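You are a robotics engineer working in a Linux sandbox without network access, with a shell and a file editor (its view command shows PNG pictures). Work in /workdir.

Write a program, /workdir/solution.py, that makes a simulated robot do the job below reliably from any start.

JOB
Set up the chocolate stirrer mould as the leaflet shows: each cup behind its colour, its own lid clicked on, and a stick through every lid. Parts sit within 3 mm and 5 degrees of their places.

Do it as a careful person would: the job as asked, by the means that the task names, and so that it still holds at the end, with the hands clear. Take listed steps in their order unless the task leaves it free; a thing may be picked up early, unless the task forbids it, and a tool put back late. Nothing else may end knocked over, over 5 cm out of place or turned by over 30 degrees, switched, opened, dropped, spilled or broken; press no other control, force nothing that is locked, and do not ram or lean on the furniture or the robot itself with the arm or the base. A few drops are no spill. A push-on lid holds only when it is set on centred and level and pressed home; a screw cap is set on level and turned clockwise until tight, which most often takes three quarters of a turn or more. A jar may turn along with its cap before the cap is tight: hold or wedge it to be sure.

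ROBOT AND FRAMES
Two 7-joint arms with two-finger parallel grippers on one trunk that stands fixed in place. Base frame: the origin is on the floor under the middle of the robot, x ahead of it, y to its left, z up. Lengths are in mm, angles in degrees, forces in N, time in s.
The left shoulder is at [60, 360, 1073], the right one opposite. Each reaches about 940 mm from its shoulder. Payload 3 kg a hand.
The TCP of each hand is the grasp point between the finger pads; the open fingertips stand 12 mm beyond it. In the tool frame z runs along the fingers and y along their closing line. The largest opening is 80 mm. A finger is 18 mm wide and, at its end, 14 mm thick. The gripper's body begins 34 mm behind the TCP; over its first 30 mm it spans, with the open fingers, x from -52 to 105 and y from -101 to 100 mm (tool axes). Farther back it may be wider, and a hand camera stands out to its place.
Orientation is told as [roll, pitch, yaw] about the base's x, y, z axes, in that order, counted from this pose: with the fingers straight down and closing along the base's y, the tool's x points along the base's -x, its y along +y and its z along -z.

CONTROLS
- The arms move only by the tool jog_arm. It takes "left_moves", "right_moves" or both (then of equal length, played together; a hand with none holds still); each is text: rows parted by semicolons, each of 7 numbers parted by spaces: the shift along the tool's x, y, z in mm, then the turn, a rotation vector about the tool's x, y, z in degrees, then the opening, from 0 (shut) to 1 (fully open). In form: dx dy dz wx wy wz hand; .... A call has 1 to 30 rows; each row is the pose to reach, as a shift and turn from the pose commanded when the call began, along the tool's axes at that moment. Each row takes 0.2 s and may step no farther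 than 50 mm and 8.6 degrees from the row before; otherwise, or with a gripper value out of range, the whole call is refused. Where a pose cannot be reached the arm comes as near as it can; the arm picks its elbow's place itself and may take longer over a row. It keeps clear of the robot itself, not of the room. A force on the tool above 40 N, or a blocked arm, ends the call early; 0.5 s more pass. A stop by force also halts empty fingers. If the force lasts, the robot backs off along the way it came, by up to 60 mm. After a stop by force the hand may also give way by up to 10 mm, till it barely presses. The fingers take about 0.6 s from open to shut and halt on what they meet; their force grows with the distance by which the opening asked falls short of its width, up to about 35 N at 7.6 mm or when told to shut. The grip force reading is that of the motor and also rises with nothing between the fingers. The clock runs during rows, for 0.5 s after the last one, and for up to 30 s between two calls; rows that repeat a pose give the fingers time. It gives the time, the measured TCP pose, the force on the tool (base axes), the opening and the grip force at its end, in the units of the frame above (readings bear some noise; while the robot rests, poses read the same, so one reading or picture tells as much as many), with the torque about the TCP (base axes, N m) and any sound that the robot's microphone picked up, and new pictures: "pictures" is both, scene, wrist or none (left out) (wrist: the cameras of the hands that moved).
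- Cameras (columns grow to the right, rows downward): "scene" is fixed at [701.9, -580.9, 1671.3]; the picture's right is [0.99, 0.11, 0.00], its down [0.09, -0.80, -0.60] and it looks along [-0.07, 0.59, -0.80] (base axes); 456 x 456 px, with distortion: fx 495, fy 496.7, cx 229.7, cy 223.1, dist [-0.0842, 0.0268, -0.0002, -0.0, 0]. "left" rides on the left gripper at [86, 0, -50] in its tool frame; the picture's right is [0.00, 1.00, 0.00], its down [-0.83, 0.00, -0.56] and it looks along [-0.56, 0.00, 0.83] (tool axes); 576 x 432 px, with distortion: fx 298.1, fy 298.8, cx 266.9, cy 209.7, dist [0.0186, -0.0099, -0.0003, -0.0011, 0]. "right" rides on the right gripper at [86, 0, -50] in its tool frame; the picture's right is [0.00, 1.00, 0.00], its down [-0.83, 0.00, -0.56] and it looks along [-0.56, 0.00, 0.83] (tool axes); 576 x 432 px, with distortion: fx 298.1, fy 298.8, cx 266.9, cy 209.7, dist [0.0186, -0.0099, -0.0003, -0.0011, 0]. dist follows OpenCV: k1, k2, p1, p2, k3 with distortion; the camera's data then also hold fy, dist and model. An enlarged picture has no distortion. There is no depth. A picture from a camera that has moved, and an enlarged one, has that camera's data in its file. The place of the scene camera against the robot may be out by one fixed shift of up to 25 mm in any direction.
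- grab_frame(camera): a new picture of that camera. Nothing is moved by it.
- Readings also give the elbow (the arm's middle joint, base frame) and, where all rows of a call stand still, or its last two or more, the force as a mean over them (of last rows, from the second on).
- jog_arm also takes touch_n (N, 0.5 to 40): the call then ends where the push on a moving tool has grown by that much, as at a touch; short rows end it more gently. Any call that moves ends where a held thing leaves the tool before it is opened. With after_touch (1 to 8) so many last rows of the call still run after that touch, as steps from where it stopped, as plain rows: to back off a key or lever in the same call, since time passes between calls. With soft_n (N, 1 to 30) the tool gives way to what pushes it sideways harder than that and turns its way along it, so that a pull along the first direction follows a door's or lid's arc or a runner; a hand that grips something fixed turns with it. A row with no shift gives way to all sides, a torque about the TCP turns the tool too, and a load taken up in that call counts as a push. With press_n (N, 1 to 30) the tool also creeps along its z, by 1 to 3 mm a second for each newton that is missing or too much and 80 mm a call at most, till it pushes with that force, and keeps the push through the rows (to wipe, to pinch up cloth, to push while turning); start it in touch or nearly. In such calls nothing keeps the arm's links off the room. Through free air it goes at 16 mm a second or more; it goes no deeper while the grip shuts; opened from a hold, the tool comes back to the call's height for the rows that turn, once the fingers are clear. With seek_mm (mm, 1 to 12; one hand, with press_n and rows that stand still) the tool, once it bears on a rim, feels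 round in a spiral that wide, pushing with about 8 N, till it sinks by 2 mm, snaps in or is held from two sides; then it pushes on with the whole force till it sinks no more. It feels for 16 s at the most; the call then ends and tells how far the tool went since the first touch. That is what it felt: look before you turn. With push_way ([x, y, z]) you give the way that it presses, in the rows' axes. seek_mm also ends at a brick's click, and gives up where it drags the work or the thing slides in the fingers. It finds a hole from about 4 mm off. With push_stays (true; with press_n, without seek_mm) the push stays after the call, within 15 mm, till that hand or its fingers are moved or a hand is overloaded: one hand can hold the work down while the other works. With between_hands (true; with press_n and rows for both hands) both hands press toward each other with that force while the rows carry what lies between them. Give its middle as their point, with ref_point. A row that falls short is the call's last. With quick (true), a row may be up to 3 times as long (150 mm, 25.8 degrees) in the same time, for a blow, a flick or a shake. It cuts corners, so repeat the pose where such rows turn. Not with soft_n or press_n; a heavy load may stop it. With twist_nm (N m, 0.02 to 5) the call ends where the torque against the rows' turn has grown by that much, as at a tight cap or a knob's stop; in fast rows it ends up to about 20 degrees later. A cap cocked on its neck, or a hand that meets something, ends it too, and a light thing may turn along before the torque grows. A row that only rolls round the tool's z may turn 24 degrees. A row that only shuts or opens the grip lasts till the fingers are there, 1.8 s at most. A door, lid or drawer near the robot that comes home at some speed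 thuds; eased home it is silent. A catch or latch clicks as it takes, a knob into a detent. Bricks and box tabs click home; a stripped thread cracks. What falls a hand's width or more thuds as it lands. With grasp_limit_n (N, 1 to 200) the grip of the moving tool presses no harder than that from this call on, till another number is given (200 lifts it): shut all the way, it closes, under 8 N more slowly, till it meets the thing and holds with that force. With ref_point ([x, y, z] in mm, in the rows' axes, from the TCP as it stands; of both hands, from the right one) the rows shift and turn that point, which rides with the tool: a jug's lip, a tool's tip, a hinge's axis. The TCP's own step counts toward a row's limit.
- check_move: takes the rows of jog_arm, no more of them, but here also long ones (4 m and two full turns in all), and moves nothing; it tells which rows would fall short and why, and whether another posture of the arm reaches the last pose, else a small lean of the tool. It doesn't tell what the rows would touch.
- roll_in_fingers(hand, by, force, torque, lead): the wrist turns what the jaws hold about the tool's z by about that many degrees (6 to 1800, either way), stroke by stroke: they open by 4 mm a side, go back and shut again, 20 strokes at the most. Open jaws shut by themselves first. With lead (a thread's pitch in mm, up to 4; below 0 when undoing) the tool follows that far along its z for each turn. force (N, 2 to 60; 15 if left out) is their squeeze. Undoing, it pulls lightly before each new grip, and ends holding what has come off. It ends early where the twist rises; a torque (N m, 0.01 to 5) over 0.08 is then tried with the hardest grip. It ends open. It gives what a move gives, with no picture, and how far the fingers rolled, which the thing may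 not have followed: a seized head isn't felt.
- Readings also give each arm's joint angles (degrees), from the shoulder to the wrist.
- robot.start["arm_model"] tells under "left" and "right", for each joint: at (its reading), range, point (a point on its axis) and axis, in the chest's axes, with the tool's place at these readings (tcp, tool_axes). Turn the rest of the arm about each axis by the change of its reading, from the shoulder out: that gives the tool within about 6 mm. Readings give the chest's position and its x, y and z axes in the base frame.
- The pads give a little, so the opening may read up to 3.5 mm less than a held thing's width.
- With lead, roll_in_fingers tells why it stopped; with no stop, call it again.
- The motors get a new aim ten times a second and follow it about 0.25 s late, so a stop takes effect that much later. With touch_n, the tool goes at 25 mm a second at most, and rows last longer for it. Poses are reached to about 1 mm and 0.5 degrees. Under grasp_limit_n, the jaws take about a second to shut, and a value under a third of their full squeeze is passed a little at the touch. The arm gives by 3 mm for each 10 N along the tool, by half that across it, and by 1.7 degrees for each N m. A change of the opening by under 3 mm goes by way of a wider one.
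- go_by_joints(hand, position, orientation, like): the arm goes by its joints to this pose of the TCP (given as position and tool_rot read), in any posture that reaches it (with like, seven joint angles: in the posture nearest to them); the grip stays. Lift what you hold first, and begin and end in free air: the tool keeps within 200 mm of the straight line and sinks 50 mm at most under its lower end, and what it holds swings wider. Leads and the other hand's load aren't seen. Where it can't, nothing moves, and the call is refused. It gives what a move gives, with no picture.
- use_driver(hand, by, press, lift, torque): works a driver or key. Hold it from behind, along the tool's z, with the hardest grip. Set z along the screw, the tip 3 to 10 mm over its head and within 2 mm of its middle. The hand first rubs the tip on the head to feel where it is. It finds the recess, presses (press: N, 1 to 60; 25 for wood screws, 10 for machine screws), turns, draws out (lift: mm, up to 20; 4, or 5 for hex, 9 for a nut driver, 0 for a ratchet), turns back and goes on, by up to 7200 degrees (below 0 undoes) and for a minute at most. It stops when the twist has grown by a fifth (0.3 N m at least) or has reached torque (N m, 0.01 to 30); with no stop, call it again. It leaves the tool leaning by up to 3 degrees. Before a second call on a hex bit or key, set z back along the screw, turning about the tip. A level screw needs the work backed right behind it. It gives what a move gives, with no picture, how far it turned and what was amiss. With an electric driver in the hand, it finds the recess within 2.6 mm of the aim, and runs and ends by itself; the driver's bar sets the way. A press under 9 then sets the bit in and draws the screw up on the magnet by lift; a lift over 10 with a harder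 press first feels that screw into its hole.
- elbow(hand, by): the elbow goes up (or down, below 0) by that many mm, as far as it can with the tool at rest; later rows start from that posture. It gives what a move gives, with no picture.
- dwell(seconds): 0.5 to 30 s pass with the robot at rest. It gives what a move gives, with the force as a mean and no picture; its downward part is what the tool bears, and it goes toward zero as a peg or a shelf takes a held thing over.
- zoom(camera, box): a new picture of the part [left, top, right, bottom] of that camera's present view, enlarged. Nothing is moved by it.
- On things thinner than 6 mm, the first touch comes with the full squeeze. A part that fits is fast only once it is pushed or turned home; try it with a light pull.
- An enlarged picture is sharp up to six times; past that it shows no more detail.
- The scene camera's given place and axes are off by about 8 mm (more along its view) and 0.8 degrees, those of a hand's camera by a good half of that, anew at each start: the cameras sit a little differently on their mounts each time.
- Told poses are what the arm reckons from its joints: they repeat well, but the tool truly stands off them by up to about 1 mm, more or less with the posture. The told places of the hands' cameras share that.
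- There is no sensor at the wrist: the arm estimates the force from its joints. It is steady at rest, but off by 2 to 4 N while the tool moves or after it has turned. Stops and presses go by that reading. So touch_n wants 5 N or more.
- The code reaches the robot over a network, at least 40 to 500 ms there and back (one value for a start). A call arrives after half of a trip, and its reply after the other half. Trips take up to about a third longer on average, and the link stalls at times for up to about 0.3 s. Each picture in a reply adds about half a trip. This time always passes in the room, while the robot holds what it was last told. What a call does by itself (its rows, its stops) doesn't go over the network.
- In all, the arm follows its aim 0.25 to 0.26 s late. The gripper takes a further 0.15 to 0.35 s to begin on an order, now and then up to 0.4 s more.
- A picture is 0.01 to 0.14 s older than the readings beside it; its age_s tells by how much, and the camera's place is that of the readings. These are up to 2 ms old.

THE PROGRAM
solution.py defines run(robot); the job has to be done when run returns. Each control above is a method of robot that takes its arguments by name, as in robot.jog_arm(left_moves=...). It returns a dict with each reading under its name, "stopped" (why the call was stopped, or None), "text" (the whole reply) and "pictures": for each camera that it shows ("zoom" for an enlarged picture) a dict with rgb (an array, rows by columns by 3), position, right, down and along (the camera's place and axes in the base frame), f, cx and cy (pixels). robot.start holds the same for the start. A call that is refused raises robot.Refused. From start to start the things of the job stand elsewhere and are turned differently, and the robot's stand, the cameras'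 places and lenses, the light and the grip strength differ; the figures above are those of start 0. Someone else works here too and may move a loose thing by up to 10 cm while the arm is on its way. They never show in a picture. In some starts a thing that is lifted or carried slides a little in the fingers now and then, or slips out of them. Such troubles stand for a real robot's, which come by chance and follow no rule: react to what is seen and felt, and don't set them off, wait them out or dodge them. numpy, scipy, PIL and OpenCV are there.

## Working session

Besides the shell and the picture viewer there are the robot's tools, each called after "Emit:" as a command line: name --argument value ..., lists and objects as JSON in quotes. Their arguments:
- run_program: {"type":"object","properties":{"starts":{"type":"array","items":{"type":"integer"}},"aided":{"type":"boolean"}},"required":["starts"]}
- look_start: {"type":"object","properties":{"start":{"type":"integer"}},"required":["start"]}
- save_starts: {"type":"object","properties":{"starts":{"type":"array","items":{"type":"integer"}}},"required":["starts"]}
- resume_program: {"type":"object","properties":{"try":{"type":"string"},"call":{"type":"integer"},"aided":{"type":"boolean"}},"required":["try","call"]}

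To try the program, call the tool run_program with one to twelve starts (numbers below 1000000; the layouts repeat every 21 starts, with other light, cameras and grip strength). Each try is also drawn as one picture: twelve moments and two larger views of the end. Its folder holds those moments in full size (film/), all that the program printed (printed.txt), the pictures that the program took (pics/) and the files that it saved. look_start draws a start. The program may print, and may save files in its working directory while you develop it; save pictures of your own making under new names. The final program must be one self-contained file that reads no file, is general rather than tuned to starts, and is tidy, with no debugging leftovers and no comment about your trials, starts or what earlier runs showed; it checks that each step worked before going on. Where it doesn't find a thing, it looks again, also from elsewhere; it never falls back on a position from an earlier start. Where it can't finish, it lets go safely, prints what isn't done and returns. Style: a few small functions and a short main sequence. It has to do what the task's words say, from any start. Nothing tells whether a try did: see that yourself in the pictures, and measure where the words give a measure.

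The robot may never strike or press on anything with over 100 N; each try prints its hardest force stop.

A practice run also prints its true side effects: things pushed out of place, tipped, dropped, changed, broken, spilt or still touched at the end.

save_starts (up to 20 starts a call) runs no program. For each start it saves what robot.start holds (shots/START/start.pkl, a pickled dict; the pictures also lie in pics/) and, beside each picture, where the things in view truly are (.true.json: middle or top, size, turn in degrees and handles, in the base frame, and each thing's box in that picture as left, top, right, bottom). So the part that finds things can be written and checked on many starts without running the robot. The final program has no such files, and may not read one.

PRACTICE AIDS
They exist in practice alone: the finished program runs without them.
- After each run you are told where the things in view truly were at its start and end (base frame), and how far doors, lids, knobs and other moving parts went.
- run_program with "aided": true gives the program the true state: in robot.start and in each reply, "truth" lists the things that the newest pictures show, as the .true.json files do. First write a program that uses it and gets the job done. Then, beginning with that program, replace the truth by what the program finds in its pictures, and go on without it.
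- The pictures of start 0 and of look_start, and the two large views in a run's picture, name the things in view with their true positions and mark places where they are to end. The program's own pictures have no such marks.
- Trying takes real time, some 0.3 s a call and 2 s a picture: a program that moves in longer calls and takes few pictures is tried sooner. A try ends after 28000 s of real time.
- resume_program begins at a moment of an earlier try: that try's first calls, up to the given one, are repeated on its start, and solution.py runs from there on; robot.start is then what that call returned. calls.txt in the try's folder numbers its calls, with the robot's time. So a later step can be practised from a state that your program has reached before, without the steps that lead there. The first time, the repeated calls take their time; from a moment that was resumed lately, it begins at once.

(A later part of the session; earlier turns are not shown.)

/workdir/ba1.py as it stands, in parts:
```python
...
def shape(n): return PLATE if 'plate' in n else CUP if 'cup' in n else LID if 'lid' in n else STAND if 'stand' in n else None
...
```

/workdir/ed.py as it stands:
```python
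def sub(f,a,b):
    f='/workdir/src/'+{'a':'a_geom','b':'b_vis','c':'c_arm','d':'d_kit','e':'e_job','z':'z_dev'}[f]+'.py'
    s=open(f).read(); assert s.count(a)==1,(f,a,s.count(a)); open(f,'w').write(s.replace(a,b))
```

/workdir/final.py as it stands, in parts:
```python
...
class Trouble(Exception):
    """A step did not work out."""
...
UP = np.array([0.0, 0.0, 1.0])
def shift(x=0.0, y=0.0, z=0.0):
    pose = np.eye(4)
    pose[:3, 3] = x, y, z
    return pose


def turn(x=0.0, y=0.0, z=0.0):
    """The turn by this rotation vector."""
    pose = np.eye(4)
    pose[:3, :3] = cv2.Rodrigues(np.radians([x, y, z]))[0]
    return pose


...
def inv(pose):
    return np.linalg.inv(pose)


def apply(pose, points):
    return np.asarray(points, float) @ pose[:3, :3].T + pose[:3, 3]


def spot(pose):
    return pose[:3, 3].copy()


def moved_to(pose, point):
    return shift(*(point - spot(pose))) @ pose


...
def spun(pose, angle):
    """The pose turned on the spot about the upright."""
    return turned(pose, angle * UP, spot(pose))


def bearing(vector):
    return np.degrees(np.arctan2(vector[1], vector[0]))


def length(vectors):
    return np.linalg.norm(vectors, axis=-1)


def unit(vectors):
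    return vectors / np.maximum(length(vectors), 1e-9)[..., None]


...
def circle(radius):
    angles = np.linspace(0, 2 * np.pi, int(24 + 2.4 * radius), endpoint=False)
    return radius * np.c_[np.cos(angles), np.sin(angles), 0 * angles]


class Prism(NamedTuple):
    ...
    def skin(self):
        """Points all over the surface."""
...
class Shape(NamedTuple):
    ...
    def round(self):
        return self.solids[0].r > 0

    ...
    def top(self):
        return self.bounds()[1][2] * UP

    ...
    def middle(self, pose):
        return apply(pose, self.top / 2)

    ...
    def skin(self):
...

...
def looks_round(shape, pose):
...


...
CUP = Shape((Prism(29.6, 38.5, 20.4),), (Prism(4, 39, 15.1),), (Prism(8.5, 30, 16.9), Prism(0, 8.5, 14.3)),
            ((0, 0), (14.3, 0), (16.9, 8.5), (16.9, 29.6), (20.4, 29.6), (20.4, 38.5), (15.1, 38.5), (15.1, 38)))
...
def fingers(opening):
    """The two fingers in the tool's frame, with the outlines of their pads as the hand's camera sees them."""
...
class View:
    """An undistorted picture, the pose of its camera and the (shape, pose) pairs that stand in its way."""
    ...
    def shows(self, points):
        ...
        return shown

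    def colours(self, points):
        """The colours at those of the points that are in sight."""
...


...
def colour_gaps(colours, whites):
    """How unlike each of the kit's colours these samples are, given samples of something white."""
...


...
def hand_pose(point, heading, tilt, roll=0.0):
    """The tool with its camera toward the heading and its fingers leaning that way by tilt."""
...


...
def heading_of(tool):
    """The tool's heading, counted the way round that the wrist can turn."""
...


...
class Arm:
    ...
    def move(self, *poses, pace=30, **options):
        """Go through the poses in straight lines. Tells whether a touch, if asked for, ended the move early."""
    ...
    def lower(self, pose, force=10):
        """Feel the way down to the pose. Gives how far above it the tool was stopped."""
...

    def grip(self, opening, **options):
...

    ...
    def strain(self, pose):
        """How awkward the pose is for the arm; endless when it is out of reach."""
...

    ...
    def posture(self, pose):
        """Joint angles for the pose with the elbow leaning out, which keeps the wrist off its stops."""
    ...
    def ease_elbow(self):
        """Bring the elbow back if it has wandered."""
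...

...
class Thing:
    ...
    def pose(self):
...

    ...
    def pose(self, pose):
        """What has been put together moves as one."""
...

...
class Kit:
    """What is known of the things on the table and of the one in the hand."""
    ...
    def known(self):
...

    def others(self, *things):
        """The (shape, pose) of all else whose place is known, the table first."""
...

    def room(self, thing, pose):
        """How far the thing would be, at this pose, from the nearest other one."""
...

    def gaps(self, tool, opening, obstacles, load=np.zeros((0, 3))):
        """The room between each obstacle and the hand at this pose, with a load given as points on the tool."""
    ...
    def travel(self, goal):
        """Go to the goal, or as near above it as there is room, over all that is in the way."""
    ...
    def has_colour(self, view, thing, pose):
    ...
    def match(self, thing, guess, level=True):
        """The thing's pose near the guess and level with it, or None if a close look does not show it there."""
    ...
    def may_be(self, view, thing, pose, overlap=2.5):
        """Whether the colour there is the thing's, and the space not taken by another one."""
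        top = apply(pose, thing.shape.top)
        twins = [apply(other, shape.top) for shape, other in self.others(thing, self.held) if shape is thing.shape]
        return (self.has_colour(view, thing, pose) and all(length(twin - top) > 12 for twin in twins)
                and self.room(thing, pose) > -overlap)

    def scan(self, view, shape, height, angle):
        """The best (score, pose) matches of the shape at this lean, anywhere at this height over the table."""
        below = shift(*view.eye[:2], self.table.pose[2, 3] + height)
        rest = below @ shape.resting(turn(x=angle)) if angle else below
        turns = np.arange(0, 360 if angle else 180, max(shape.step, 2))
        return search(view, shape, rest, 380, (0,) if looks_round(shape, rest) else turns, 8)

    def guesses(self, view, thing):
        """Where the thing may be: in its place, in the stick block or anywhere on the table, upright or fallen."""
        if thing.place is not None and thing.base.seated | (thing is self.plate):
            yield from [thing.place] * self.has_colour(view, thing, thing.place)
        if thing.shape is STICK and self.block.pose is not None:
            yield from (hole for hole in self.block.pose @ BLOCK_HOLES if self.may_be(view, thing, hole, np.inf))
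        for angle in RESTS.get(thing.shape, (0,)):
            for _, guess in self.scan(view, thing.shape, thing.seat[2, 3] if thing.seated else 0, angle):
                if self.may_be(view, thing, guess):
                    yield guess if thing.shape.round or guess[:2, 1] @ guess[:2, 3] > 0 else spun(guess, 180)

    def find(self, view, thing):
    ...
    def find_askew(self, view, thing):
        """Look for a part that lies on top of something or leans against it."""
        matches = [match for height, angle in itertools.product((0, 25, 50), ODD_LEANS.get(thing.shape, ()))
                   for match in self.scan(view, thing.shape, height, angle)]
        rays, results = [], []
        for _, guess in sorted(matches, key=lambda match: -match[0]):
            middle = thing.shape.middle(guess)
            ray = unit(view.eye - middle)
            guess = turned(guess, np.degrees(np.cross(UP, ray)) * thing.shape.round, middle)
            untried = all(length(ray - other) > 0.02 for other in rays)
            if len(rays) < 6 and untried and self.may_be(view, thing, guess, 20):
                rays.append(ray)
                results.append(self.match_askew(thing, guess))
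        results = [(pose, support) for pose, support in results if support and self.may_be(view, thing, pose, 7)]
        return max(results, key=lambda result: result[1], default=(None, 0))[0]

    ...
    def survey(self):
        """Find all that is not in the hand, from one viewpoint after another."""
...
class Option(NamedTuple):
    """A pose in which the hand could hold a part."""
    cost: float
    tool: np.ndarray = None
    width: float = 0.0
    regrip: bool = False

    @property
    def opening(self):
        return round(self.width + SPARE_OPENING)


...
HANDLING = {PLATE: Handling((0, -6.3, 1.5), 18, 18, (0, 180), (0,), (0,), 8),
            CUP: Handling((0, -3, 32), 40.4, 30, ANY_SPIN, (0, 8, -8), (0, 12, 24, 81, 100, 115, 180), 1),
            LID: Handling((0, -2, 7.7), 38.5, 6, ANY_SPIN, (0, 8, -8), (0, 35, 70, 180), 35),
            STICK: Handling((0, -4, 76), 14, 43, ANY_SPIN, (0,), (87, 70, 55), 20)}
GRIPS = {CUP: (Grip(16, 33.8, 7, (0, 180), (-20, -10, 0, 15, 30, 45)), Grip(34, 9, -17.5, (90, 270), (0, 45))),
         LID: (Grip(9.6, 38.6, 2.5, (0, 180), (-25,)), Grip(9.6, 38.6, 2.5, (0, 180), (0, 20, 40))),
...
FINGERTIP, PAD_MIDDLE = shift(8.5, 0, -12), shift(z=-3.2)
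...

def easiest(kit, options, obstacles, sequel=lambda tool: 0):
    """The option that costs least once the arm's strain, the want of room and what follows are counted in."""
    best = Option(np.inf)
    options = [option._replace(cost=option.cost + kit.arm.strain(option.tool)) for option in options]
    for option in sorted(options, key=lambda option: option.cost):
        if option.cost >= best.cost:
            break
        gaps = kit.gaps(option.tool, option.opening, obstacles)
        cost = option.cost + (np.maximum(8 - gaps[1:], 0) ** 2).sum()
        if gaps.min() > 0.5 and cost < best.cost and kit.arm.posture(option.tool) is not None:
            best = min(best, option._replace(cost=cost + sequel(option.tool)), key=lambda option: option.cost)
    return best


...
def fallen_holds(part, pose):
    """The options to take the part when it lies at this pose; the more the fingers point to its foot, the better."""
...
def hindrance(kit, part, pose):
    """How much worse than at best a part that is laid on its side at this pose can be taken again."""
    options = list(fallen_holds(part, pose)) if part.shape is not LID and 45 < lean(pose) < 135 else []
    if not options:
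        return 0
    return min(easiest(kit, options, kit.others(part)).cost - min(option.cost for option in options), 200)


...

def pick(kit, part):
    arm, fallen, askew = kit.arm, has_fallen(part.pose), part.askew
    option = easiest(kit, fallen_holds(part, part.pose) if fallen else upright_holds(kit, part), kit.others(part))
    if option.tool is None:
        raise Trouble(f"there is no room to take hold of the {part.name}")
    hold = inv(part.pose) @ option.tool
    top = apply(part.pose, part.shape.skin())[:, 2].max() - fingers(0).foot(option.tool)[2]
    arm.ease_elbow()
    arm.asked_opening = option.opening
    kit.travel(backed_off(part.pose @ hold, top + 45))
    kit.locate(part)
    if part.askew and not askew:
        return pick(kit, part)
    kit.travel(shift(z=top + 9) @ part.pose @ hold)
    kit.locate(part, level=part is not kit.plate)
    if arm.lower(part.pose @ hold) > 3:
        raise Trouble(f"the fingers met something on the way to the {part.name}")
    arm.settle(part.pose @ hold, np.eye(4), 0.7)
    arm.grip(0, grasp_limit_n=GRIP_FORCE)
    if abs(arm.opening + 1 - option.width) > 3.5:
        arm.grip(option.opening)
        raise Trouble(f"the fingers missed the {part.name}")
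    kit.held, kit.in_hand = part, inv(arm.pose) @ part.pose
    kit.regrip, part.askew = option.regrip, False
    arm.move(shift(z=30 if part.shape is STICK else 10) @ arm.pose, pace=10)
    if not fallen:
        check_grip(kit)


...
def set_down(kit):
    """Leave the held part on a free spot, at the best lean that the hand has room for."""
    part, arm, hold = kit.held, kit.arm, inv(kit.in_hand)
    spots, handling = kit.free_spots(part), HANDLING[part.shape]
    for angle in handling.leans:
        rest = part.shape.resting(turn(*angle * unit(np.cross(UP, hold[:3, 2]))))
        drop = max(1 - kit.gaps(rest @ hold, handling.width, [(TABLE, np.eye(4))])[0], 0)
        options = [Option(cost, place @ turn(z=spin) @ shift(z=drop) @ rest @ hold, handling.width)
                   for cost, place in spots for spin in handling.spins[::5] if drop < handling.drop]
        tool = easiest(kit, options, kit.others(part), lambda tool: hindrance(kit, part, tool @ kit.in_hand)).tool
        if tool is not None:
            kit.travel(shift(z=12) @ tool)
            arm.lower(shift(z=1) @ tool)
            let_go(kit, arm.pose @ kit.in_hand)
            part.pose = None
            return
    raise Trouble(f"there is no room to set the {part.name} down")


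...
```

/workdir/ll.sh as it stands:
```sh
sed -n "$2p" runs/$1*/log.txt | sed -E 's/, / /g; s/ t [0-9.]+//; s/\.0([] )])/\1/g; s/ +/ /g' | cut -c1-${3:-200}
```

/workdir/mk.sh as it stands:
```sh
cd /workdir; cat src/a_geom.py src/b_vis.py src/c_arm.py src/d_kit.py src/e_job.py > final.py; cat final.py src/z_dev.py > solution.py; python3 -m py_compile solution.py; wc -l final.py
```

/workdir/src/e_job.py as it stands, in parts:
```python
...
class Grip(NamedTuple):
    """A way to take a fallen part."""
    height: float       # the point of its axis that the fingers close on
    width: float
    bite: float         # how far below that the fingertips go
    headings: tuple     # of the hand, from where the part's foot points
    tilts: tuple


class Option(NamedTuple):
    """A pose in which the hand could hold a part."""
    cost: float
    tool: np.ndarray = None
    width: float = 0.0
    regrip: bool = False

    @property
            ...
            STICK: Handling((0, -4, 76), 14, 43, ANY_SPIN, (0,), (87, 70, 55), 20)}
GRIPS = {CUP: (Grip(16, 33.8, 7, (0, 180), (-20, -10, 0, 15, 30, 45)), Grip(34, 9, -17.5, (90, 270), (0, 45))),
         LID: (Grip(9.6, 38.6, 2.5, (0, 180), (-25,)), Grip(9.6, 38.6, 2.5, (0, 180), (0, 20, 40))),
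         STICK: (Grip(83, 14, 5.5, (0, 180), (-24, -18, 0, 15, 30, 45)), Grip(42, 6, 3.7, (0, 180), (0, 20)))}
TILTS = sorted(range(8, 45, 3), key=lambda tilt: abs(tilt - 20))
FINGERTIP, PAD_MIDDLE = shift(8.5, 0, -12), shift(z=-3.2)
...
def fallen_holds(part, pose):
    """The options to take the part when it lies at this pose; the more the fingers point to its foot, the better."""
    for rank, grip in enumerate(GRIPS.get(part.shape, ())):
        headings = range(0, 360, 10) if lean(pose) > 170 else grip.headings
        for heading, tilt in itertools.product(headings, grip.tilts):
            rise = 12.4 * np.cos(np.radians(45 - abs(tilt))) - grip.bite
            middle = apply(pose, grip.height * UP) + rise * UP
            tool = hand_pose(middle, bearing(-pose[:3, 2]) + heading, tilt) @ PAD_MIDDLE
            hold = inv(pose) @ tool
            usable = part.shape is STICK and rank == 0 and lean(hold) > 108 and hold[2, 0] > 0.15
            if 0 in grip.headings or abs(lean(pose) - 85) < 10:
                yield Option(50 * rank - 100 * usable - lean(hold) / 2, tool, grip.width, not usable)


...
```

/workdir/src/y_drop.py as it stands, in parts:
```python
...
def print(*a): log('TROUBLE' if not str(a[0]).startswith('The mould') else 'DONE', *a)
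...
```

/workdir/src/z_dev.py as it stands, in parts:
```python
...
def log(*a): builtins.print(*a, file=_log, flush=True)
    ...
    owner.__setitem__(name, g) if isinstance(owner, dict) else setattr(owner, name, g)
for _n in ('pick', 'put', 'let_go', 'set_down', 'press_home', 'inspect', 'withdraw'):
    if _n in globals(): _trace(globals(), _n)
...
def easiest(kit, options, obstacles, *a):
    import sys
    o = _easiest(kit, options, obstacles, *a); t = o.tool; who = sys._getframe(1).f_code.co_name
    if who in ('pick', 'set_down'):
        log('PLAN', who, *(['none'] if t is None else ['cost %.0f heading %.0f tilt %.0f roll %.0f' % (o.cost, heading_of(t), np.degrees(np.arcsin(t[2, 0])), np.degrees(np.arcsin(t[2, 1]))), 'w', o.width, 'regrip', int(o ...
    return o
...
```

```bash
cd /workdir && sh ll.sh 039_start17 305,320 150; grep -n "CUP" runs/039_start17/log.txt | awk -F: '$1>320 && $1<432' | sed -E 's/ +/ /g' | cut -c1-110 | head -40; sh ll.sh 039_start15 1496,1509 150
```

```text
 [('stand' [773 45 849]) ('leaflet' [802 94 849]) ('cream cup' [586 90 865]) ('brown cup' [600 -27 849]) ('green lid' [760 -216 849]) ('orange lid' [6
> pick cream cup cpu 78
PLAN pick cost 2 heading 49 tilt 45 roll 0 w 9 regrip 1 gaps [12. 12. 12.]
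 #268 jog [519.4 -0.3 1230.5] [0 34 -135.2] F [-1.6 1.5 -1] op 0 q [-9 -19 42 121 28 41 -206] 
 #269 go_ [519.5 -0.7 1229.3] [-0.3 34.1 -135.3] F [-0.8 0.9 0] op 0 q [-69 35 118 120 -42 47 -159] 
 #270 jog [530.5 75.5 950.7] [0.2 44.9 -130.7] F [-2.3 1.4 -1] op 19 q [-4 29 40 115 -116 2 -88] 
 match v117 CUP [585. 92.1 865.9] d [-0.7 2.4 1.1] lean 81.4 su 0.92/0.44 n2
 #273 jog [558.1 112 914] [0.2 44.9 -130.1] F [-2.2 2.4 -0.2] op 19 q [2 39 36 106 -113 4 -95] 
 match v118 CUP [584.8 92.2 865.6] d [-0.2 0. 0.7] lean 81.3 su 0.94/0.94 n2
 #276 jog [557.6 112.5 902.9] [-0.1 45.3 -130.9] F [0 -1.4 2.3] op 19 q [1 41 38 105 -118 6 -90] {'touch_n': 10} 
 #277 jog [557.1 111.9 902.4] [0.2 44.9 -130] F [-0.4 0.4 1.1] op 19 q [2 41 37 105 -117 5 -92] 
 TRUTH cream cup [(580 114 869 0 81)]
 TRUTH cream cup [(586 120 868 0 81)]
 #279 jog [557.3 111.6 902.2] [0.2 44.9 -130.1] F [-0.6 0.7 1.1] op 0 q [2 41 37 105 -117 5 -92] {'grasp_limit_n': 12} 
 #280 jog [557.3 111.6 902.2] [0.2 44.9 -130.1] F [-0.5 0.3 1.2] op 19 q [2 41 37 105 -117 5 -92] 
TROUBLE Setback: the fingers missed the cream cup
326: match v122 CUP [593.7 96.4 864.8] d [8.9 4.3 0. ] lean 80.3 su 0.30/0.05 n2
327: match v123 CUP [599.9 -26.6 849.1] d [ 0. 0. -0.4] lean 0.3 su 0.96/0.96 n2
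336: match v132 CUP [750.2 56.4 869.5] d [-5.2 -5.1 -0. ] lean 0.4 su 0.25/0.11 n2
337: match v133 CUP [740.6 -18.1 849.5] d [-2.2 5.3 -0. ] lean 0.1 su 0.35/0.33 n2
338: match v134 CUP [742.4 -23.8 864.8] d [ 7.1 5.9 -0. ] lean 79.8 su 0.24/0.11 n2
339: match v135 CUP [705.2 20.3 888. ] d [ 2. -5.5 -0. ] lean 178.6 su 0.40/0.29 n2
341: match v137 CUP [665.2 46.6 864.8] d [ 4.1 7.3 -0. ] lean 79.6 su 0.22/0.08 n2
342: match v138 CUP [677.3 50.4 888. ] d [0.3 3.7 0.1] lean 179.7 su 0.38/0.27 n2
344: match v140 CUP [741.5 -26.7 864.8] d [-0.4 0.5 -0. ] lean 80.3 su 0.11/0.11 n2
345: match v141 CUP [ 458.9 -132.2 864.8] d [-7.7 2.7 -0. ] lean 81.4 su 0.35/0.25 n2
347: match v143 CUP [581.6 98.2 849.6] d [-1.9 1.8 0.1] lean 0.5 su 0.19/0.14 n2
348: match v144 CUP [664.5 -84.2 849.5] d [-5.3 4.2 0. ] lean 0.0 su 0.29/0.23 n2
349: match v145 CUP [418.3 -57.2 849.5] d [0.4 1.2 0. ] lean 0.1 su 0.22/0.22 n2
350: match v146 CUP [ 718.4 -311.3 864.9] d [-8.5 6.3 0. ] lean 80.1 su 0.33/0.24 n2
351: match v147 CUP [589.6 124.6 864.8] d [-0.4 8. -0. ] lean 81.1 su 0.16/0.10 n2
352: match v148 CUP [ 654. -246.6 864.8] d [ 0. -0.8 0. ] lean 82.9 su 0.45/0.45 n2
353: match v149 CUP [ 673. -265.2 864.8] d [-0.1 -0.2 0. ] lean 82.9 su 0.45/0.45 n2
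354: match v150 CUP [676. -86.3 888. ] d [-4.7 -2.7 0. ] lean 179.6 su 0.20/0.11 n2
355: match v151 CUP [633. -40.6 888. ] d [-0.8 -2.6 0. ] lean 179.8 su 0.07/0.06 n2
359: match_askew v154 CUP [ 692.7 -175.9 855.3] d [ 5.4 -0.8 -5.9] lean 21.9 su 0.28/0.28 n6
362: match_askew v156 CUP [ 761.8 -220.9 856.1] d [ 3.7 -3.1 -7.2] lean 31.6 su 0.28/0.28 n6
365: match_askew v158 CUP [616.5 -30. 897.8] d [ 3.1 5.8 -2. ] lean 17.5 su 0.35/0.35 n6
368: match_askew v160 CUP [ 864.6 -110. 881.1] d [ 8.2 -7.7 -5.7] lean 24.9 su 0.22/0.22 n6
371: match_askew v162 CUP [ 782.3 -143.9 882.3] d [-13.4 14.6 -4.5] lean 17.7 su 0.24/0.20 n6
374: match_askew v164 CUP [724.8 90.2 853.1] d [ 5.2 11.6 -21.6] lean 12.8 su 0.32/0.28 n6
378: match_askew v167 CUP [ 676.3 -151. 856. ] d [-9.8 12.1 -6.6] lean 12.5 su 0.27/0.24 n6
381: match_askew v169 CUP [ 745.3 -195.3 850.7] d [ 10.4 -7.2 -12.5] lean 12.8 su 0.28/0.28 n6
384: match_askew v171 CUP [600. -22.4 895.5] d [ 3.8 2.8 -4.3] lean 10.7 su 0.33/0.33 n6
387: match_askew v173 CUP [ 781.5 -144.4 857.4] d [-8.9 7.5 -5.7] lean 10.7 su 0.28/0.26 n6
390: match_askew v175 CUP [854.3 -91.7 865.1] d [0.9 3.8 2. ] lean 10.7 su 0.26/0.26 n6
393: match_askew v177 CUP [701.7 77.1 885.7] d [ 16.7 -3. -28.1] lean 18.7 su 0.32/0.26 n6
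397: match_askew v180 CUP [ 684.8 -183.9 861.1] d [ -8.4 -18.8 -0.3] lean 20.8 su 0.28/0.26 n6
400: match_askew v182 CUP [ 757.8 -212. 910.5] d [ 3. 3.4 10.9] lean 12.3 su 0.28/0.26 n6
403: match_askew v184 CUP [ 698. -175.8 914. ] d [ 7.2 2.3 10. ] lean 22.1 su 0.30/0.28 n6
406: match_askew v186 CUP [ 846.3 -128.4 901.1] d [-18.6 -13.8 13.5] lean 1.4 su 0.23/0.18 n6
409: match_askew v188 CUP [760.9 68.4 854.7] d [ 8. 17.5 -6.8] lean 9.6 su 0.30/0.26 n6
412: match_askew v190 CUP [ 793.1 -161.6 859.8] d [-13.5 4. -1.5] lean 13.7 su 0.34/0.34 n6
416: match_askew v193 CUP [ 692.7 -173.4 861.5] d [ 0.8 0.7 -0.8] lean 26.7 su 0.29/0.29 n6
419: match_askew v195 CUP [ 724. -205.5 914.1] d [ 5.4 3. 27.5] lean 17.7 su 0.26/0.21 n6
422: match_askew v197 CUP [ 756.5 -162.4 902.9] d [-15.1 0.9 16.2] lean 1.7 su 0.28/0.21 n6
 match v638 STICK [552.8 112.6 856.1] d [ 0.1 -1.1 -0. ] lean 0.2 su 0.13/0.13 n2
 match v639 STICK [588.6 147.7 856.2] d [1.9 6.2 0. ] lean 0.1 su 0.08/0.08 n2
 match v640 STICK [519.7 151.6 856.2] d [-2.6 0.8 0. ] lean 0.4 su 0.10/0.10 n2
 match v641 STICK [557.4 184.7 856.1] d [ 1.1 6. -0. ] lean 0.4 su 0.10/0.09 n2
 match v642 STICK [359.8 29.3 852.9] d [-1.9 -2.5 -0. ] lean 87.2 su 0.68/0.67 n2
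table 850.2
 [('stand' [753 57 850]) ('leaflet' [800 90 850]) ('stick for the orange lid' [582 88 853]) ('stick for the cream lid' [550 92 853]) ('stick for the b
> pick stick for the brown lid cpu 1554
PLAN pick cost -150 heading -44 tilt -24 roll 0 w 14 regrip 0 gaps [ 1.6 12. 12. ]
 #1587 jog [389.1 2.2 924.3] [-0.2 -24.1 135.7] F [0 0.2 0.1] op 24 q [-72 -13 113 135 48 53 -129] 
 match v643 STICK [365.2 20.1 853.1] d [ 5.3 -9.2 0.2] lean 87.4 su 0.29/0.12 n2
 #1590 jog [357.2 -30 924.6] [-0.2 -24 135.7] F [1.7 -1 1] op 24 q [-64 6 106 146 28 41 -116] 
 #1593 jog [388.7 2.8 924] [-0.2 -24.1 135.7] F [1.1 -1 0.7] op 24 q [-69 -15 110 135 50 54 -130] 
 match_askew v645 STICK [355.2 28.4 832.6] d [-18.5 17.4 31.7] lean 69.8 su 0.20/0.18 n6
```

```bash
cd /workdir && python3 sv.py '039_start17' 3 118 119 147 153 166 179; cp pics/m1.png pics/m2.png; python3 sv.py '039_start15' 2 642 643
```

```text
(no output)
```

View /workdir/pics/m2.png

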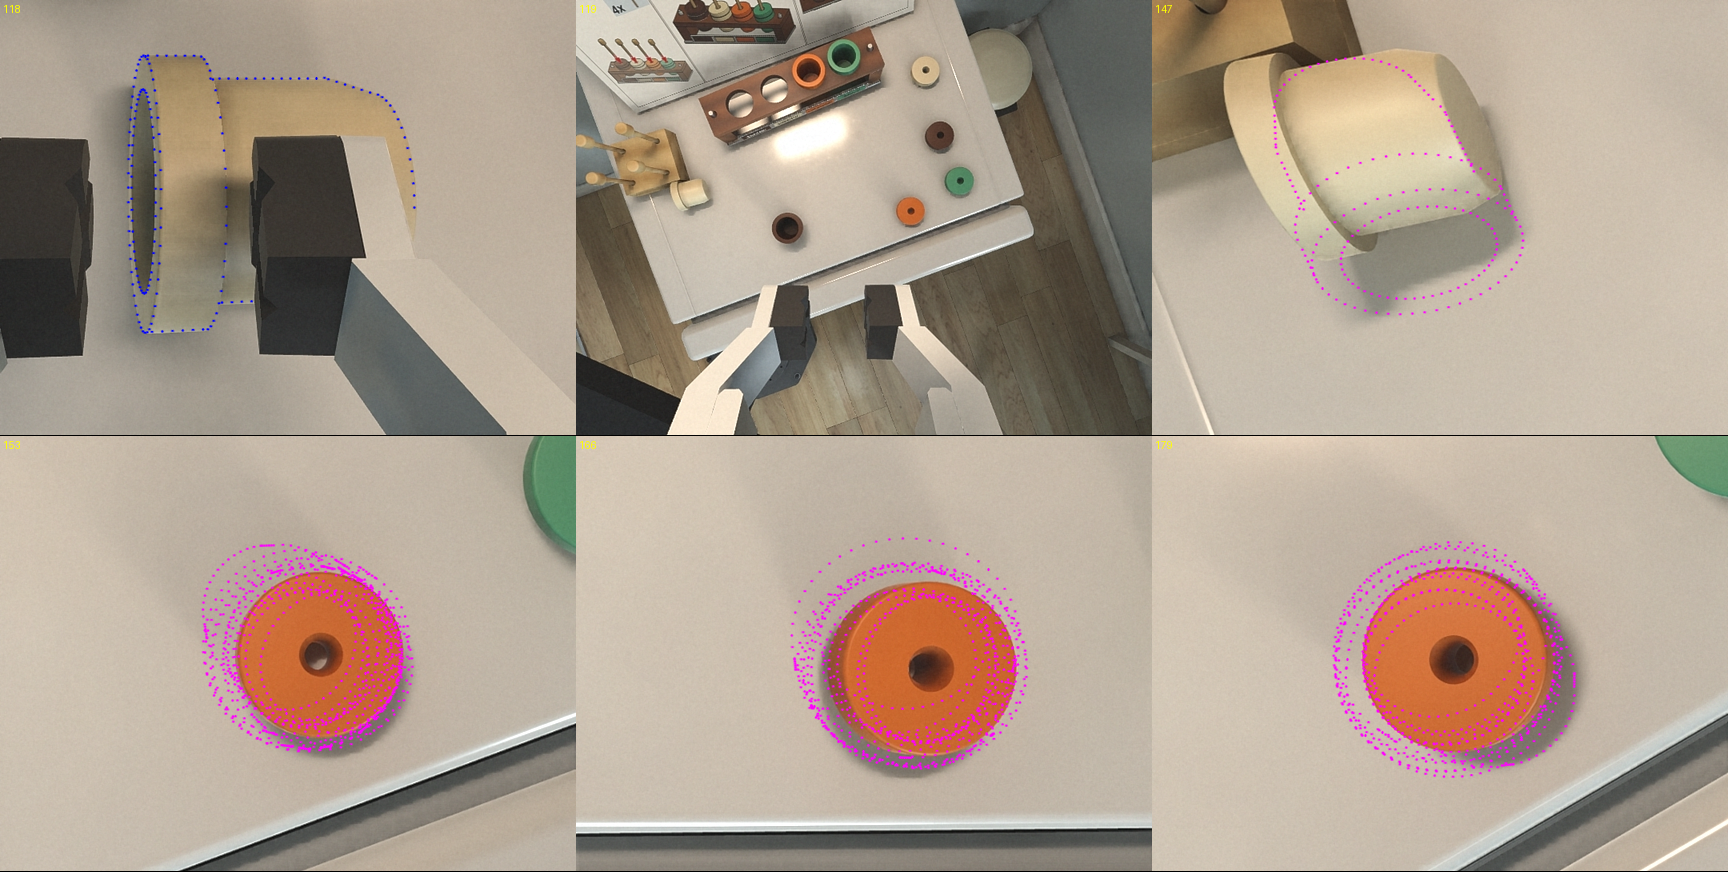

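View /workdir/pics/m1.png

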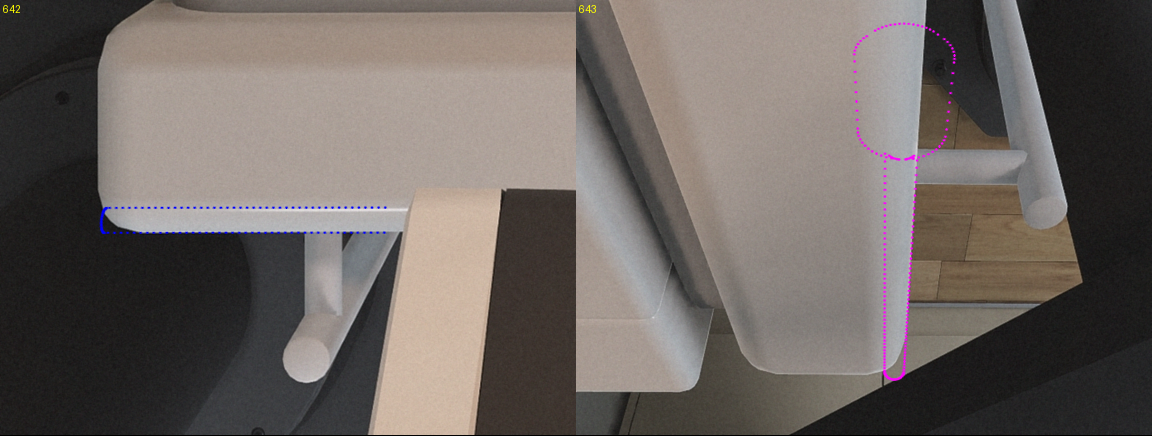

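```bash
cd /workdir && cat > ok.py <<'E'
# offline kit from a saved state
import pickle,glob,sys,time
exec(open('final.py').read())
np.set_printoptions(precision=1,suppress=True,linewidth=200)
def load(run,call):
    S=pickle.load(open(f'runs/{run}/states.pkl','rb')); D=[s for s in S if s['call']>=call][0]
    class R: start=pickle.load(open('shots/2/start.pkl','rb'))
    R.start['arm_model']=D['arm_model']
    kit=Kit(Arm(R,'right')); kit.whites=D['whites']; kit.footholds=D['footholds']
    N={t.name:t for t in [kit.table,kit.leaflet,kit.stand,kit.block]+kit.parts}
    for name,seated,loose,seat in D['state']: t=N[name]; t.seated,t.loose,t.seat=seated,loose,seat
    return kit,N
def view(run,i):
    e=pickle.load(open(f'runs/{run}/views.pkl','rb'))[i]
    return View({**e['pic'],'rgb':cv2.imdecode(e['pic']['rgb'],1)},e['correction'],[(fingers(e['opening']),e['tool'])])
E
python3 - <<'E'
from ok import *
kit,N=load('039_start17',280); t=N['cream cup']; t.pose=None
for i in (119,152+0):
  v=view('039_start17',i)
  if v.f>310: continue
  for sc,g in kit.scan(v,CUP,0,81):
    pts=circle(9)+CUP.top/2; c=v.colours(apply(g,pts))
    print('%.2f'%sc,CUP.middle(g),kit.has_colour(v,t,g),'%.1f'%kit.room(t,g), {k:round(float(x),2) for k,x in colour_gaps(c,kit.whites).items()} if len(c) else '')
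print(spot(kit.block.pose),bearing(kit.block.pose[:3,0]))
E
grep -h "left the tool" -B0 runs/*/log.txt -c | awk '{s+=$1}END{print s}'; for f in runs/*/log.txt; do awk '/^> pick/{p=$3" "$4} /stopped.*left the tool/ && !/TROUBLE/{print p}' $f; done | awk '{print $NF=="cpu"?$1:($1=="stick"?$1:$2)}' | sort | uniq -c
```

```text
0.47 [750.   53.4 867.8] True -3.9 {'brown': 0.28, 'cream': 0.26, 'orange': 0.57, 'green': 0.75}
0.47 [708.  133.8 867.8] False -9.4 {'brown': 0.21, 'cream': 0.35, 'orange': 0.55, 'green': 0.83}
0.46 [733.2 112.2 867.8] True -3.9 {'brown': 0.52, 'cream': 0.11, 'orange': 0.76, 'green': 0.6}
0.46 [811.2  41.4 867.8] False -3.9 {'brown': 0.25, 'cream': 0.77, 'orange': 0.77, 'green': 1.1}
0.45 [756.   64.2 867.8] True -3.9 {'brown': 0.54, 'cream': 0.11, 'orange': 0.76, 'green': 0.61}
0.44 [717.6  97.8 867.8] True -3.9 {'brown': 0.49, 'cream': 0.11, 'orange': 0.75, 'green': 0.6}
0.44 [748.8 -16.2 867.8] True 9.7 {'brown': 0.76, 'cream': 0.31, 'orange': 0.94, 'green': 0.63}
0.43 [769.2  78.6 867.8] True -3.9 {'brown': 0.64, 'cream': 0.16, 'orange': 0.81, 'green': 0.57}
0.47 [805.8  46.5 867.8] False -3.9 {'brown': 0.27, 'cream': 0.78, 'orange': 0.78, 'green': 1.11}
0.46 [749.4  53.7 867.8] True -3.9 {'brown': 0.3, 'cream': 0.25, 'orange': 0.57, 'green': 0.76}
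0.46 [708.6 134.1 867.8] False -9.2 {'brown': 0.21, 'cream': 0.35, 'orange': 0.55, 'green': 0.82}
0.45 [731.4 113.7 867.8] True -3.9 {'brown': 0.54, 'cream': 0.12, 'orange': 0.77, 'green': 0.6}
0.45 [718.2  96.9 867.8] True -3.9 {'brown': 0.47, 'cream': 0.12, 'orange': 0.74, 'green': 0.62}
0.44 [755.4  64.5 867.8] True -3.9 {'brown': 0.55, 'cream': 0.11, 'orange': 0.76, 'green': 0.61}
0.43 [749.4 -17.1 867.8] True 10.0 {'brown': 0.75, 'cream': 0.31, 'orange': 0.94, 'green': 0.63}
0.42 [767.4  80.1 867.8] True -3.9 {'brown': 0.64, 'cream': 0.17, 'orange': 0.82, 'green': 0.57}
[599.  183.5 849.5] -48.13168220619148
23
      6 cup
      2 lid
      1 plate
      3 stick
```

```bash
cd /workdir && python3 - <<'E'
from ed import sub
sub('e', '''    regrip: bool = False

''', '''    regrip: bool = False
    stroke: np.ndarray = None   # of a push

''')
sub('e', '"""A pose in which the hand could hold a part."""', '"""A pose in which the hand could hold or push a part."""')
sub('e', "sequel=lambda tool: 0", "sequel=lambda option: 0")
sub('e', "cost + sequel(option.tool))", "cost + sequel(option))")
sub('e', "        tool = easiest(kit, options, kit.others(part), lambda tool: hindrance(kit, part, tool @ kit.in_hand)).tool\n",
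 "        tool = easiest(kit, options, kit.others(part),\n                       lambda option: 4 * hindrance(kit, part, option.tool @ kit.in_hand)).tool\n")
sub('e', "min(option.cost for option in options), 200)", "min(option.cost for option in options), 60)")
sub('e', "(0, 12, 24, 81, 100, 115, 180), 1)", "(0, 12, 24, 81, 100, 115, 127, 180), 1)")
sub('e', "(90, 270), (0, 45))", "(90, 270), (0, -15, 15))")
sub('e', '''        raise Trouble(f"there is no room to take hold of the {part.name}")
''', '''        return rake_out(kit, part)
''')
sub('e', '''def pick(kit, part):
''', '''def pushes(kit, part):
    """The options to push the part, the more toward the open middle of the table the better."""
    inward = bearing(np.mean(kit.footholds, axis=0) - part.shape.middle(part.pose)[:2])
    for aside in range(-120, 121, 30):
        way = turn(z=inward + aside)[:3, 0]
        if min(kit.room(part, shift(*way * distance) @ part.pose) for distance in (15, 30, 45)) < -2.5:
            continue
        for share, run_up in itertools.product((0.5, 0.9, 0.15), (10, 22, 34, 46)):
            start = apply(part.pose, part.shape.top * share) - run_up * way
            start[2] = max(start[2] - 8, kit.table.pose[2, 3] + 1.5)
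            for heading, tilt in itertools.product(range(-120, 90, 15), (0, 25)):
                yield Option(abs(aside) + run_up / 4 + 20 * abs(share - 0.5),
                             hand_pose(start, heading, tilt) @ FINGERTIP, stroke=(run_up + 35) * way)


def rake_out(kit, part):
    """Push a part that the hand cannot get round into the open, with the shut fingers."""
    def blocked(option):
        path = [shift(*option.stroke * share) @ option.tool for share in (0.25, 0.5, 0.75, 1)]
        return 0 if all(kit.gaps(tool, 0, kit.others(part)).min() > 0.5 for tool in path) else np.inf

    arm, option = kit.arm, easiest(kit, pushes(kit, part), kit.others(), blocked)
    if option.tool is None:
        raise Trouble(f"there is no room to get at the {part.name}")
    arm.ease_elbow()
    arm.grip(0)
    kit.travel(shift(z=45) @ option.tool)
    if arm.lower(option.tool) < 3:
        arm.move(shift(*option.stroke) @ option.tool, pace=4, touch_n=10)
    arm.move(shift(*-5 * unit(option.stroke)) @ arm.pose, shift(z=45) @ arm.pose, pace=10)
    part.pose = None
    kit.survey()


def pick(kit, part):
''')
sub('d', "(0,) if looks_round(shape, rest) else turns, 8)", "(0,) if looks_round(shape, rest) else turns, 40)")
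sub('d', '''            for _, guess in self.scan(view, thing.shape, thing.seat[2, 3] if thing.seated else 0, angle):
                if self.may_be(view, thing, guess):
                    yield guess if thing.shape.round or guess[:2, 1] @ guess[:2, 3] > 0 else spun(guess, 180)
''', '''            matches = self.scan(view, thing.shape, thing.seat[2, 3] if thing.seated else 0, angle)
            for guess in itertools.islice((guess for _, guess in matches if self.may_be(view, thing, guess)), 6):
                yield guess if thing.shape.round or guess[:2, 1] @ guess[:2, 3] > 0 else spun(guess, 180)
''')
sub('d', '''        return (self.has_colour(view, thing, pose) and all(length(twin - top) > 12 for twin in twins)
                and self.room(thing, pose) > -overlap)''', '''        return (view.shows(top[None]).all() and self.has_colour(view, thing, pose)
                and all(length(twin - top) > 12 for twin in twins) and self.room(thing, pose) > -overlap)''')
sub('d', '"""Whether the colour there is the thing\'s, and the space not taken by another one."""', '"""Whether the place is in sight, has the thing\'s colour and is not taken by another one."""')
sub('d', '''        rays, results = [], []
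''', '''        loose = [part for part in self.parts if part.loose is not None and not part.seated]
        rays, results = [unit(view.eye - part.shape.middle(part.pose)) for part in loose], []
''')
sub('d', "if len(rays) < 6 and untried", "if len(results) < 6 and untried")
sub('d', "length(ray - other) > 0.02", "length(ray - other) > 0.03")
sub('z', "'set_down', 'press_home'", "'set_down', 'rake_out', 'press_home'")
sub('z', "if who in ('pick', 'set_down')", "if who in ('pick', 'set_down', 'rake_out')")
sub('z', "'w', o.width, ", "'w', o.width if o.stroke is None else np.round(o.stroke[:2]), ")
E
sh mk.sh; python3 - <<'E'
from ok import *
import re
def case(run,line):
    L=open(f'runs/{run}/log.txt').read().split('\n')[:line]
    call=int([m[1] for l in L if (m:=re.match(r'\s+#(\d+)',l))][-1]); name=[l for l in L if l.startswith('> pick')][-1][7:].split(' cpu')[0]
    idx=sum(l.startswith('> survey') for l in L)
    S=pickle.load(open(f'runs/{run}/states.pkl','rb'))
    kit,N=load(run,S[idx]['call']); part=N[name]; t=time.time()
    def blocked(option):
        path = [shift(*option.stroke * share) @ option.tool for share in (0.25, 0.5, 0.75, 1)]
        return 0 if all(kit.gaps(tool, 0, kit.others(part)).min() > 0.5 for tool in path) else np.inf
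    h=easiest(kit,fallen_holds(part,part.pose),kit.others(part))
    o=easiest(kit,pushes(kit,part),kit.others(),blocked)
    print(run,idx,S[idx]['call'],name,part.shape.middle(part.pose),'axis %.0f'%bearing(part.pose[:3,2]),'hold %.0f'%h.cost,'push %.0f'%o.cost,None if o.tool is None else (spot(o.tool),round(heading_of(o.tool)),o.stroke),'%.0fs'%(time.time()-t))
for r,l in [(13,955),(13,1043),(15,1079),(15,1304),(16,899),(17,991),(2,1543),(2,1616),(3,1135),(3,1203)]: case(f'039_start{r}',l)
E
```

```text
1291 final.py
039_start13 21 769 cream cup [576.1 -24.1 868.3] axis -167 hold 14 push 55 (array([519.2,  -9.9, 877.2]), 60, array([ 76.4, -26.9,   0. ])) 5s
039_start13 24 844 brown cup [605.7  14.8 868.3] axis 144 hold inf push inf None 10s
039_start15 15 980 stick for the orange lid [590.7 103.2 872.4] axis -24 hold inf push inf None 8s
039_start15 18 1306 stick for the cream lid [590.2 104.9 868.5] axis -25 hold inf push inf None 6s
039_start16 13 770 stick for the green lid [833.9 -71.5 855.2] axis -43 hold inf push inf None 4s
039_start17 13 1047 stick for the orange lid [708.5  46.5 854.7] axis -46 hold inf push inf None 10s
039_start2 28 1250 stick for the orange lid [631.3 -18.1 855.3] axis -40 hold inf push inf None 11s
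039_start2 31 1304 stick for the cream lid [492.1  41.1 855.3] axis 168 hold inf push inf None 10s
039_start3 16 1026 stick for the cream lid [661.  131.  855.7] axis -111 hold inf push inf None 1s
039_start3 19 1080 stick for the brown lid [668.1  95.6 855.7] axis -62 hold inf push inf None 3s
```

```bash
cd /workdir && cat > rk.py <<'E'
from ok import *
import collections
from PIL import Image, ImageDraw
CASES=[(13,844,'brown cup'),(15,980,'stick for the orange lid'),(16,770,'stick for the green lid'),(17,1047,'stick for the orange lid'),(2,1250,'stick for the orange lid'),(2,1304,'stick for the cream lid'),(3,1026,'stick for the cream lid'),(3,1080,'stick for the brown lid')]
im=Image.new('RGB',(1280,640),'white'); 
for k,(r,c,name) in enumerate(CASES):
    kit,N=load(f'039_start{r}',c); part=N[name]; O=list(pushes(kit,part)); names=[t.name for t in kit.known]; C=collections.Counter(); ok=[]
    for o in O:
        if kit.arm.strain(o.tool)==np.inf: C['reach']+=1; continue
        g=kit.gaps(o.tool,o.opening,kit.others())
        C[names[g.argmin()][:12] if g.min()<=.5 else 'ok']+=1
        if g.min()>.5: ok.append(o)
    print(r,name,len(O),dict(C))
    t=Image.new('RGB',(318,318),(235,235,235)); d=ImageDraw.Draw(t); m=part.shape.middle(part.pose); F=inv(moved_to(kit.stand.pose,m))
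    px=lambda P:[(160+1.3*x,160-1.3*y) for x,y,_ in apply(F,P)]
    for th in kit.known[1:]: d.point(px(apply(th.pose,th.shape.skin())),fill='red' if th is part else 'black')
    for o in ok[::5]: d.line(px([spot(o.tool),spot(o.tool)+o.stroke*.2]),fill='blue')
    im.paste(t,(k%4*320,k//4*320))
im.save('pics/m1.png')
E
python3 rk.py
```

```text
13 brown cup 2016 {'stick for th': 932, 'brown cup': 33, 'stand': 7, 'stick block': 1000, 'plate': 28, 'ok': 6, 'cream cup': 10}
15 stick for the orange lid 1680 {'stick for th': 939, 'reach': 76, 'brown lid': 17, 'stick block': 454, 'plate': 33, 'stand': 127, 'cream lid': 8, 'brown cup': 14, 'cream cup': 6, 'leaflet': 6}
16 stick for the green lid 2352 {'reach': 1773, 'stand': 245, 'stick for th': 39, 'plate': 230, 'green lid': 5, 'ok': 1, 'orange lid': 7, 'cream lid': 11, 'cream cup': 2, 'leaflet': 10, 'brown lid': 6, 'orange cup': 11, 'green cup': 11, 'brown cup': 1}
17 stick for the orange lid 2352 {'green cup': 43, 'reach': 510, 'orange cup': 143, 'stick for th': 236, 'plate': 562, 'green lid': 44, 'orange lid': 74, 'brown cup': 157, 'stand': 293, 'brown lid': 10, 'leaflet': 280}
2 stick for the orange lid 1680 {'brown cup': 83, 'plate': 557, 'cream cup': 110, 'orange cup': 70, 'leaflet': 598, 'stick for th': 67, 'stand': 158, 'brown lid': 1, 'orange lid': 34, 'reach': 1, 'cream lid': 1}
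2 stick for the cream lid 2016 {'stick for th': 406, 'stick block': 1398, 'plate': 60, 'brown cup': 25, 'stand': 78, 'cream lid': 6, 'brown lid': 23, 'cream cup': 2, 'leaflet': 2, 'ok': 16}
3 stick for the cream lid 336 {'stand': 82, 'reach': 152, 'leaflet': 77, 'stick block': 16, 'plate': 4, 'cream cup': 1, 'stick for th': 4}
3 stick for the brown lid 672 {'stand': 167, 'reach': 147, 'brown cup': 11, 'leaflet': 227, 'stick for th': 31, 'plate': 38, 'orange lid': 3, 'cream cup': 5, 'orange cup': 1, 'stick block': 42}
```

View /workdir/pics/m1.png

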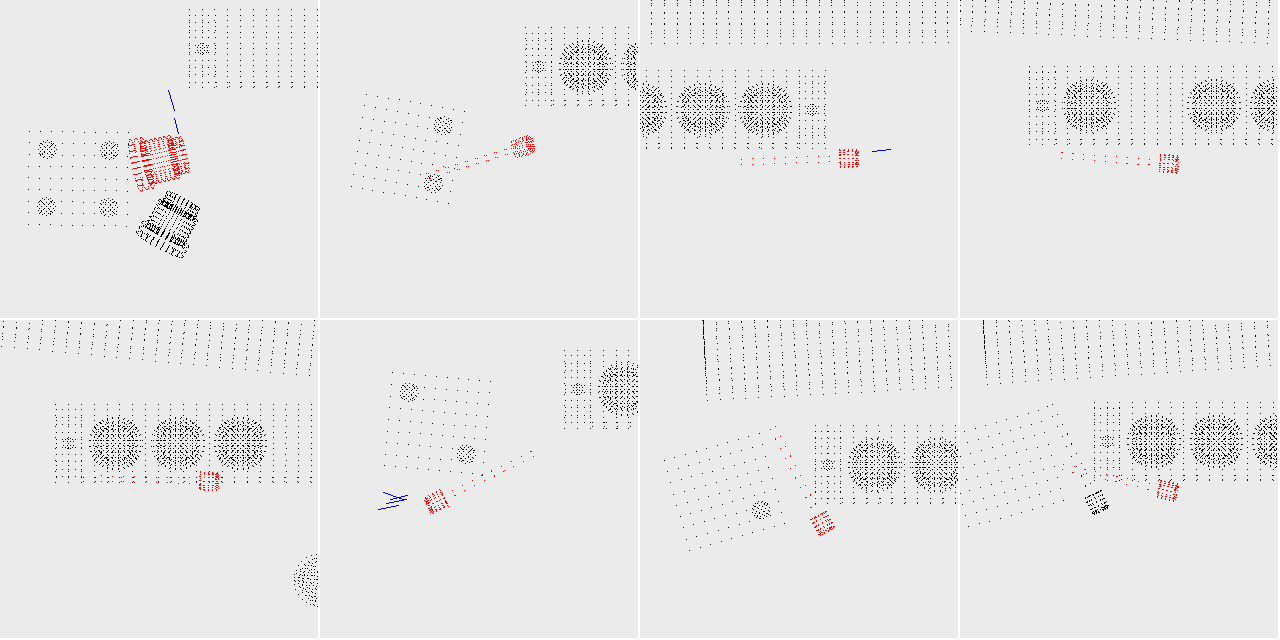

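```bash
cd /workdir && python3 - <<'E'
from ed import sub
s=open('src/e_job.py').read()
a=s.index('def pushes(kit, part):'); b=s.index('def pick(kit, part):')
open('old/rake.py','w').write(s[a:b]); open('src/e_job.py','w').write(s[:a]+s[b:])
sub('e', "        return rake_out(kit, part)\n", '''        raise Trouble(f"there is no room to take hold of the {part.name}")\n''')
sub('e', "    stroke: np.ndarray = None   # of a push\n", "")
sub('e', "could hold or push a part", "could hold a part")
sub('z', "'w', o.width if o.stroke is None else np.round(o.stroke[:2]), ", "'w', o.width, ")
sub('e', '''    tilts: tuple

''', '''    tilts: tuple

    def tool(self, pose, heading, tilt):
        """The fingers go round the part or, when the bite is less than none, pinch a rim of it endways."""
        tool = hand_pose(apply(pose, self.height * UP), bearing(-pose[:3, 2]) + heading, tilt)
        if self.bite < 0:
            return tool @ shift(z=self.bite - 12)
        return shift(z=12.4 * np.cos(np.radians(45 - abs(tilt))) - self.bite) @ tool @ PAD_MIDDLE

''')
sub('e', "# how far below that the fingertips go", "# how far past that the fingertips go")
sub('e', '''            rise = 12.4 * np.cos(np.radians(45 - abs(tilt))) - grip.bite
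            middle = apply(pose, grip.height * UP) + rise * UP
            tool = hand_pose(middle, bearing(-pose[:3, 2]) + heading, tilt) @ PAD_MIDDLE
''', '''            tool = grip.tool(pose, heading, tilt)
''')
sub('e', "if 0 in grip.headings or abs", "if grip.bite > 0 or abs")
sub('e', '''GRIPS = {CUP: (Grip(16, 33.8, 7, (0, 180), (-20, -10, 0, 15, 30, 45)), Grip(34, 9, -17.5, (90, 270), (0, -15, 15))),''',
'''GRIPS = {CUP: (Grip(16, 33.8, 7, (0, 180), (-20, -10, 0, 15, 30, 45)),
               Grip(34, 9, -17.5, (90, 270), (0, 15, -15, 30, 45))),''')
sub('e', '''(Grip(83, 14, 5.5, (0, 180), (-24, -18, 0, 15, 30, 45)), Grip(42, 6, 3.7, (0, 180), (0, 20)))}''',
'''(Grip(83, 14, 5.5, (0, 180), (-24, -18, 0, 15, 30, 45)), Grip(42, 6, 3.7, (0, 180), (0, 20, 40)),
                 Grip(83, 14.5, -3.5, (90, 270), (0, 15, -15, 30, 45, 55)))}''')
E
sh mk.sh; cat > rk.py <<'E'
from ok import *
CASES=[(13,769,'cream cup'),(13,844,'brown cup'),(15,980,'stick for the orange lid'),(16,770,'stick for the green lid'),(17,1047,'stick for the orange lid'),(2,1250,'stick for the orange lid'),(2,1304,'stick for the cream lid'),(3,1026,'stick for the cream lid'),(3,1080,'stick for the brown lid')]
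for k,(r,c,name) in enumerate(CASES):
    kit,N=load(f'039_start{r}',c); part=N[name]; O=list(fallen_holds(part,part.pose)); names=[t.name for t in kit.known if t is not part]
    b=easiest(kit,O,kit.others(part)); R=[]
    for o in O:
        g=kit.gaps(o.tool,o.opening,kit.others(part)); R.append((g.min(),'w%g h%.0f t%.0f %s %.1f%s'%(o.width,heading_of(o.tool),np.degrees(np.arcsin(o.tool[2,0])),names[g.argmin()][:8],g.min(),' far' if kit.arm.strain(o.tool)==np.inf else '' if g.min()<0 or kit.arm.posture(o.tool) is not None else ' joints')))
    print(r,c,'cost %.0f'%b.cost,'|'.join(x[1] for x in sorted(R,reverse=True)[:4]))
E
python3 rk.py
```

```text
1263 final.py
13 769 cost 14 w9 h103 t30 table 12.0 far|w9 h103 t15 table 12.0 far|w9 h-77 t-15 table 12.0|w9 h-77 t0 stick fo -0.9
13 844 cost inf w9 h-126 t45 stick fo -1.4 far|w33.8 h-36 t-20 cream cu -1.7|w33.8 h-216 t30 cream cu -1.9|w9 h54 t45 stick fo -2.1
15 980 cost inf w6 h-204 t40 plate -1.9|w6 h-204 t20 stick bl -2.4|w14 h-204 t0 stick fo -2.8|w14 h-24 t0 cream cu -3.1
16 770 cost 55 w14.5 h47 t30 table 5.8|w14.5 h47 t15 stand 4.6|w14.5 h-133 t-15 stand 4.6|w14.5 h47 t45 table 3.4
17 1047 cost 54 w14.5 h44 t15 stand 6.1|w14.5 h-136 t-15 stand 6.1|w14.5 h44 t30 table 5.8|w14.5 h44 t45 table 3.4
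2 1250 cost inf w14.5 h50 t15 stand -1.3|w14.5 h-130 t-15 stand -1.3|w14.5 h50 t30 stand -1.4|w14.5 h50 t55 green cu -2.1
2 1304 cost 55 w14.5 h78 t30 stick bl 5.8|w14.5 h-102 t-15 stick bl 4.3|w14.5 h78 t45 table 3.4|w14.5 h78 t55 table -1.1
3 1026 cost inf w14.5 h-21 t30 stick fo -1.6|w14.5 h-21 t15 stand -2.1|w14.5 h-201 t-15 stand -2.1|w14.5 h-21 t0 stand -3.2
3 1080 cost inf w14.5 h28 t45 stand -0.4|w14.5 h28 t55 table -1.1|w14.5 h28 t30 stand -1.3|w14.5 h28 t15 stand -1.3
```

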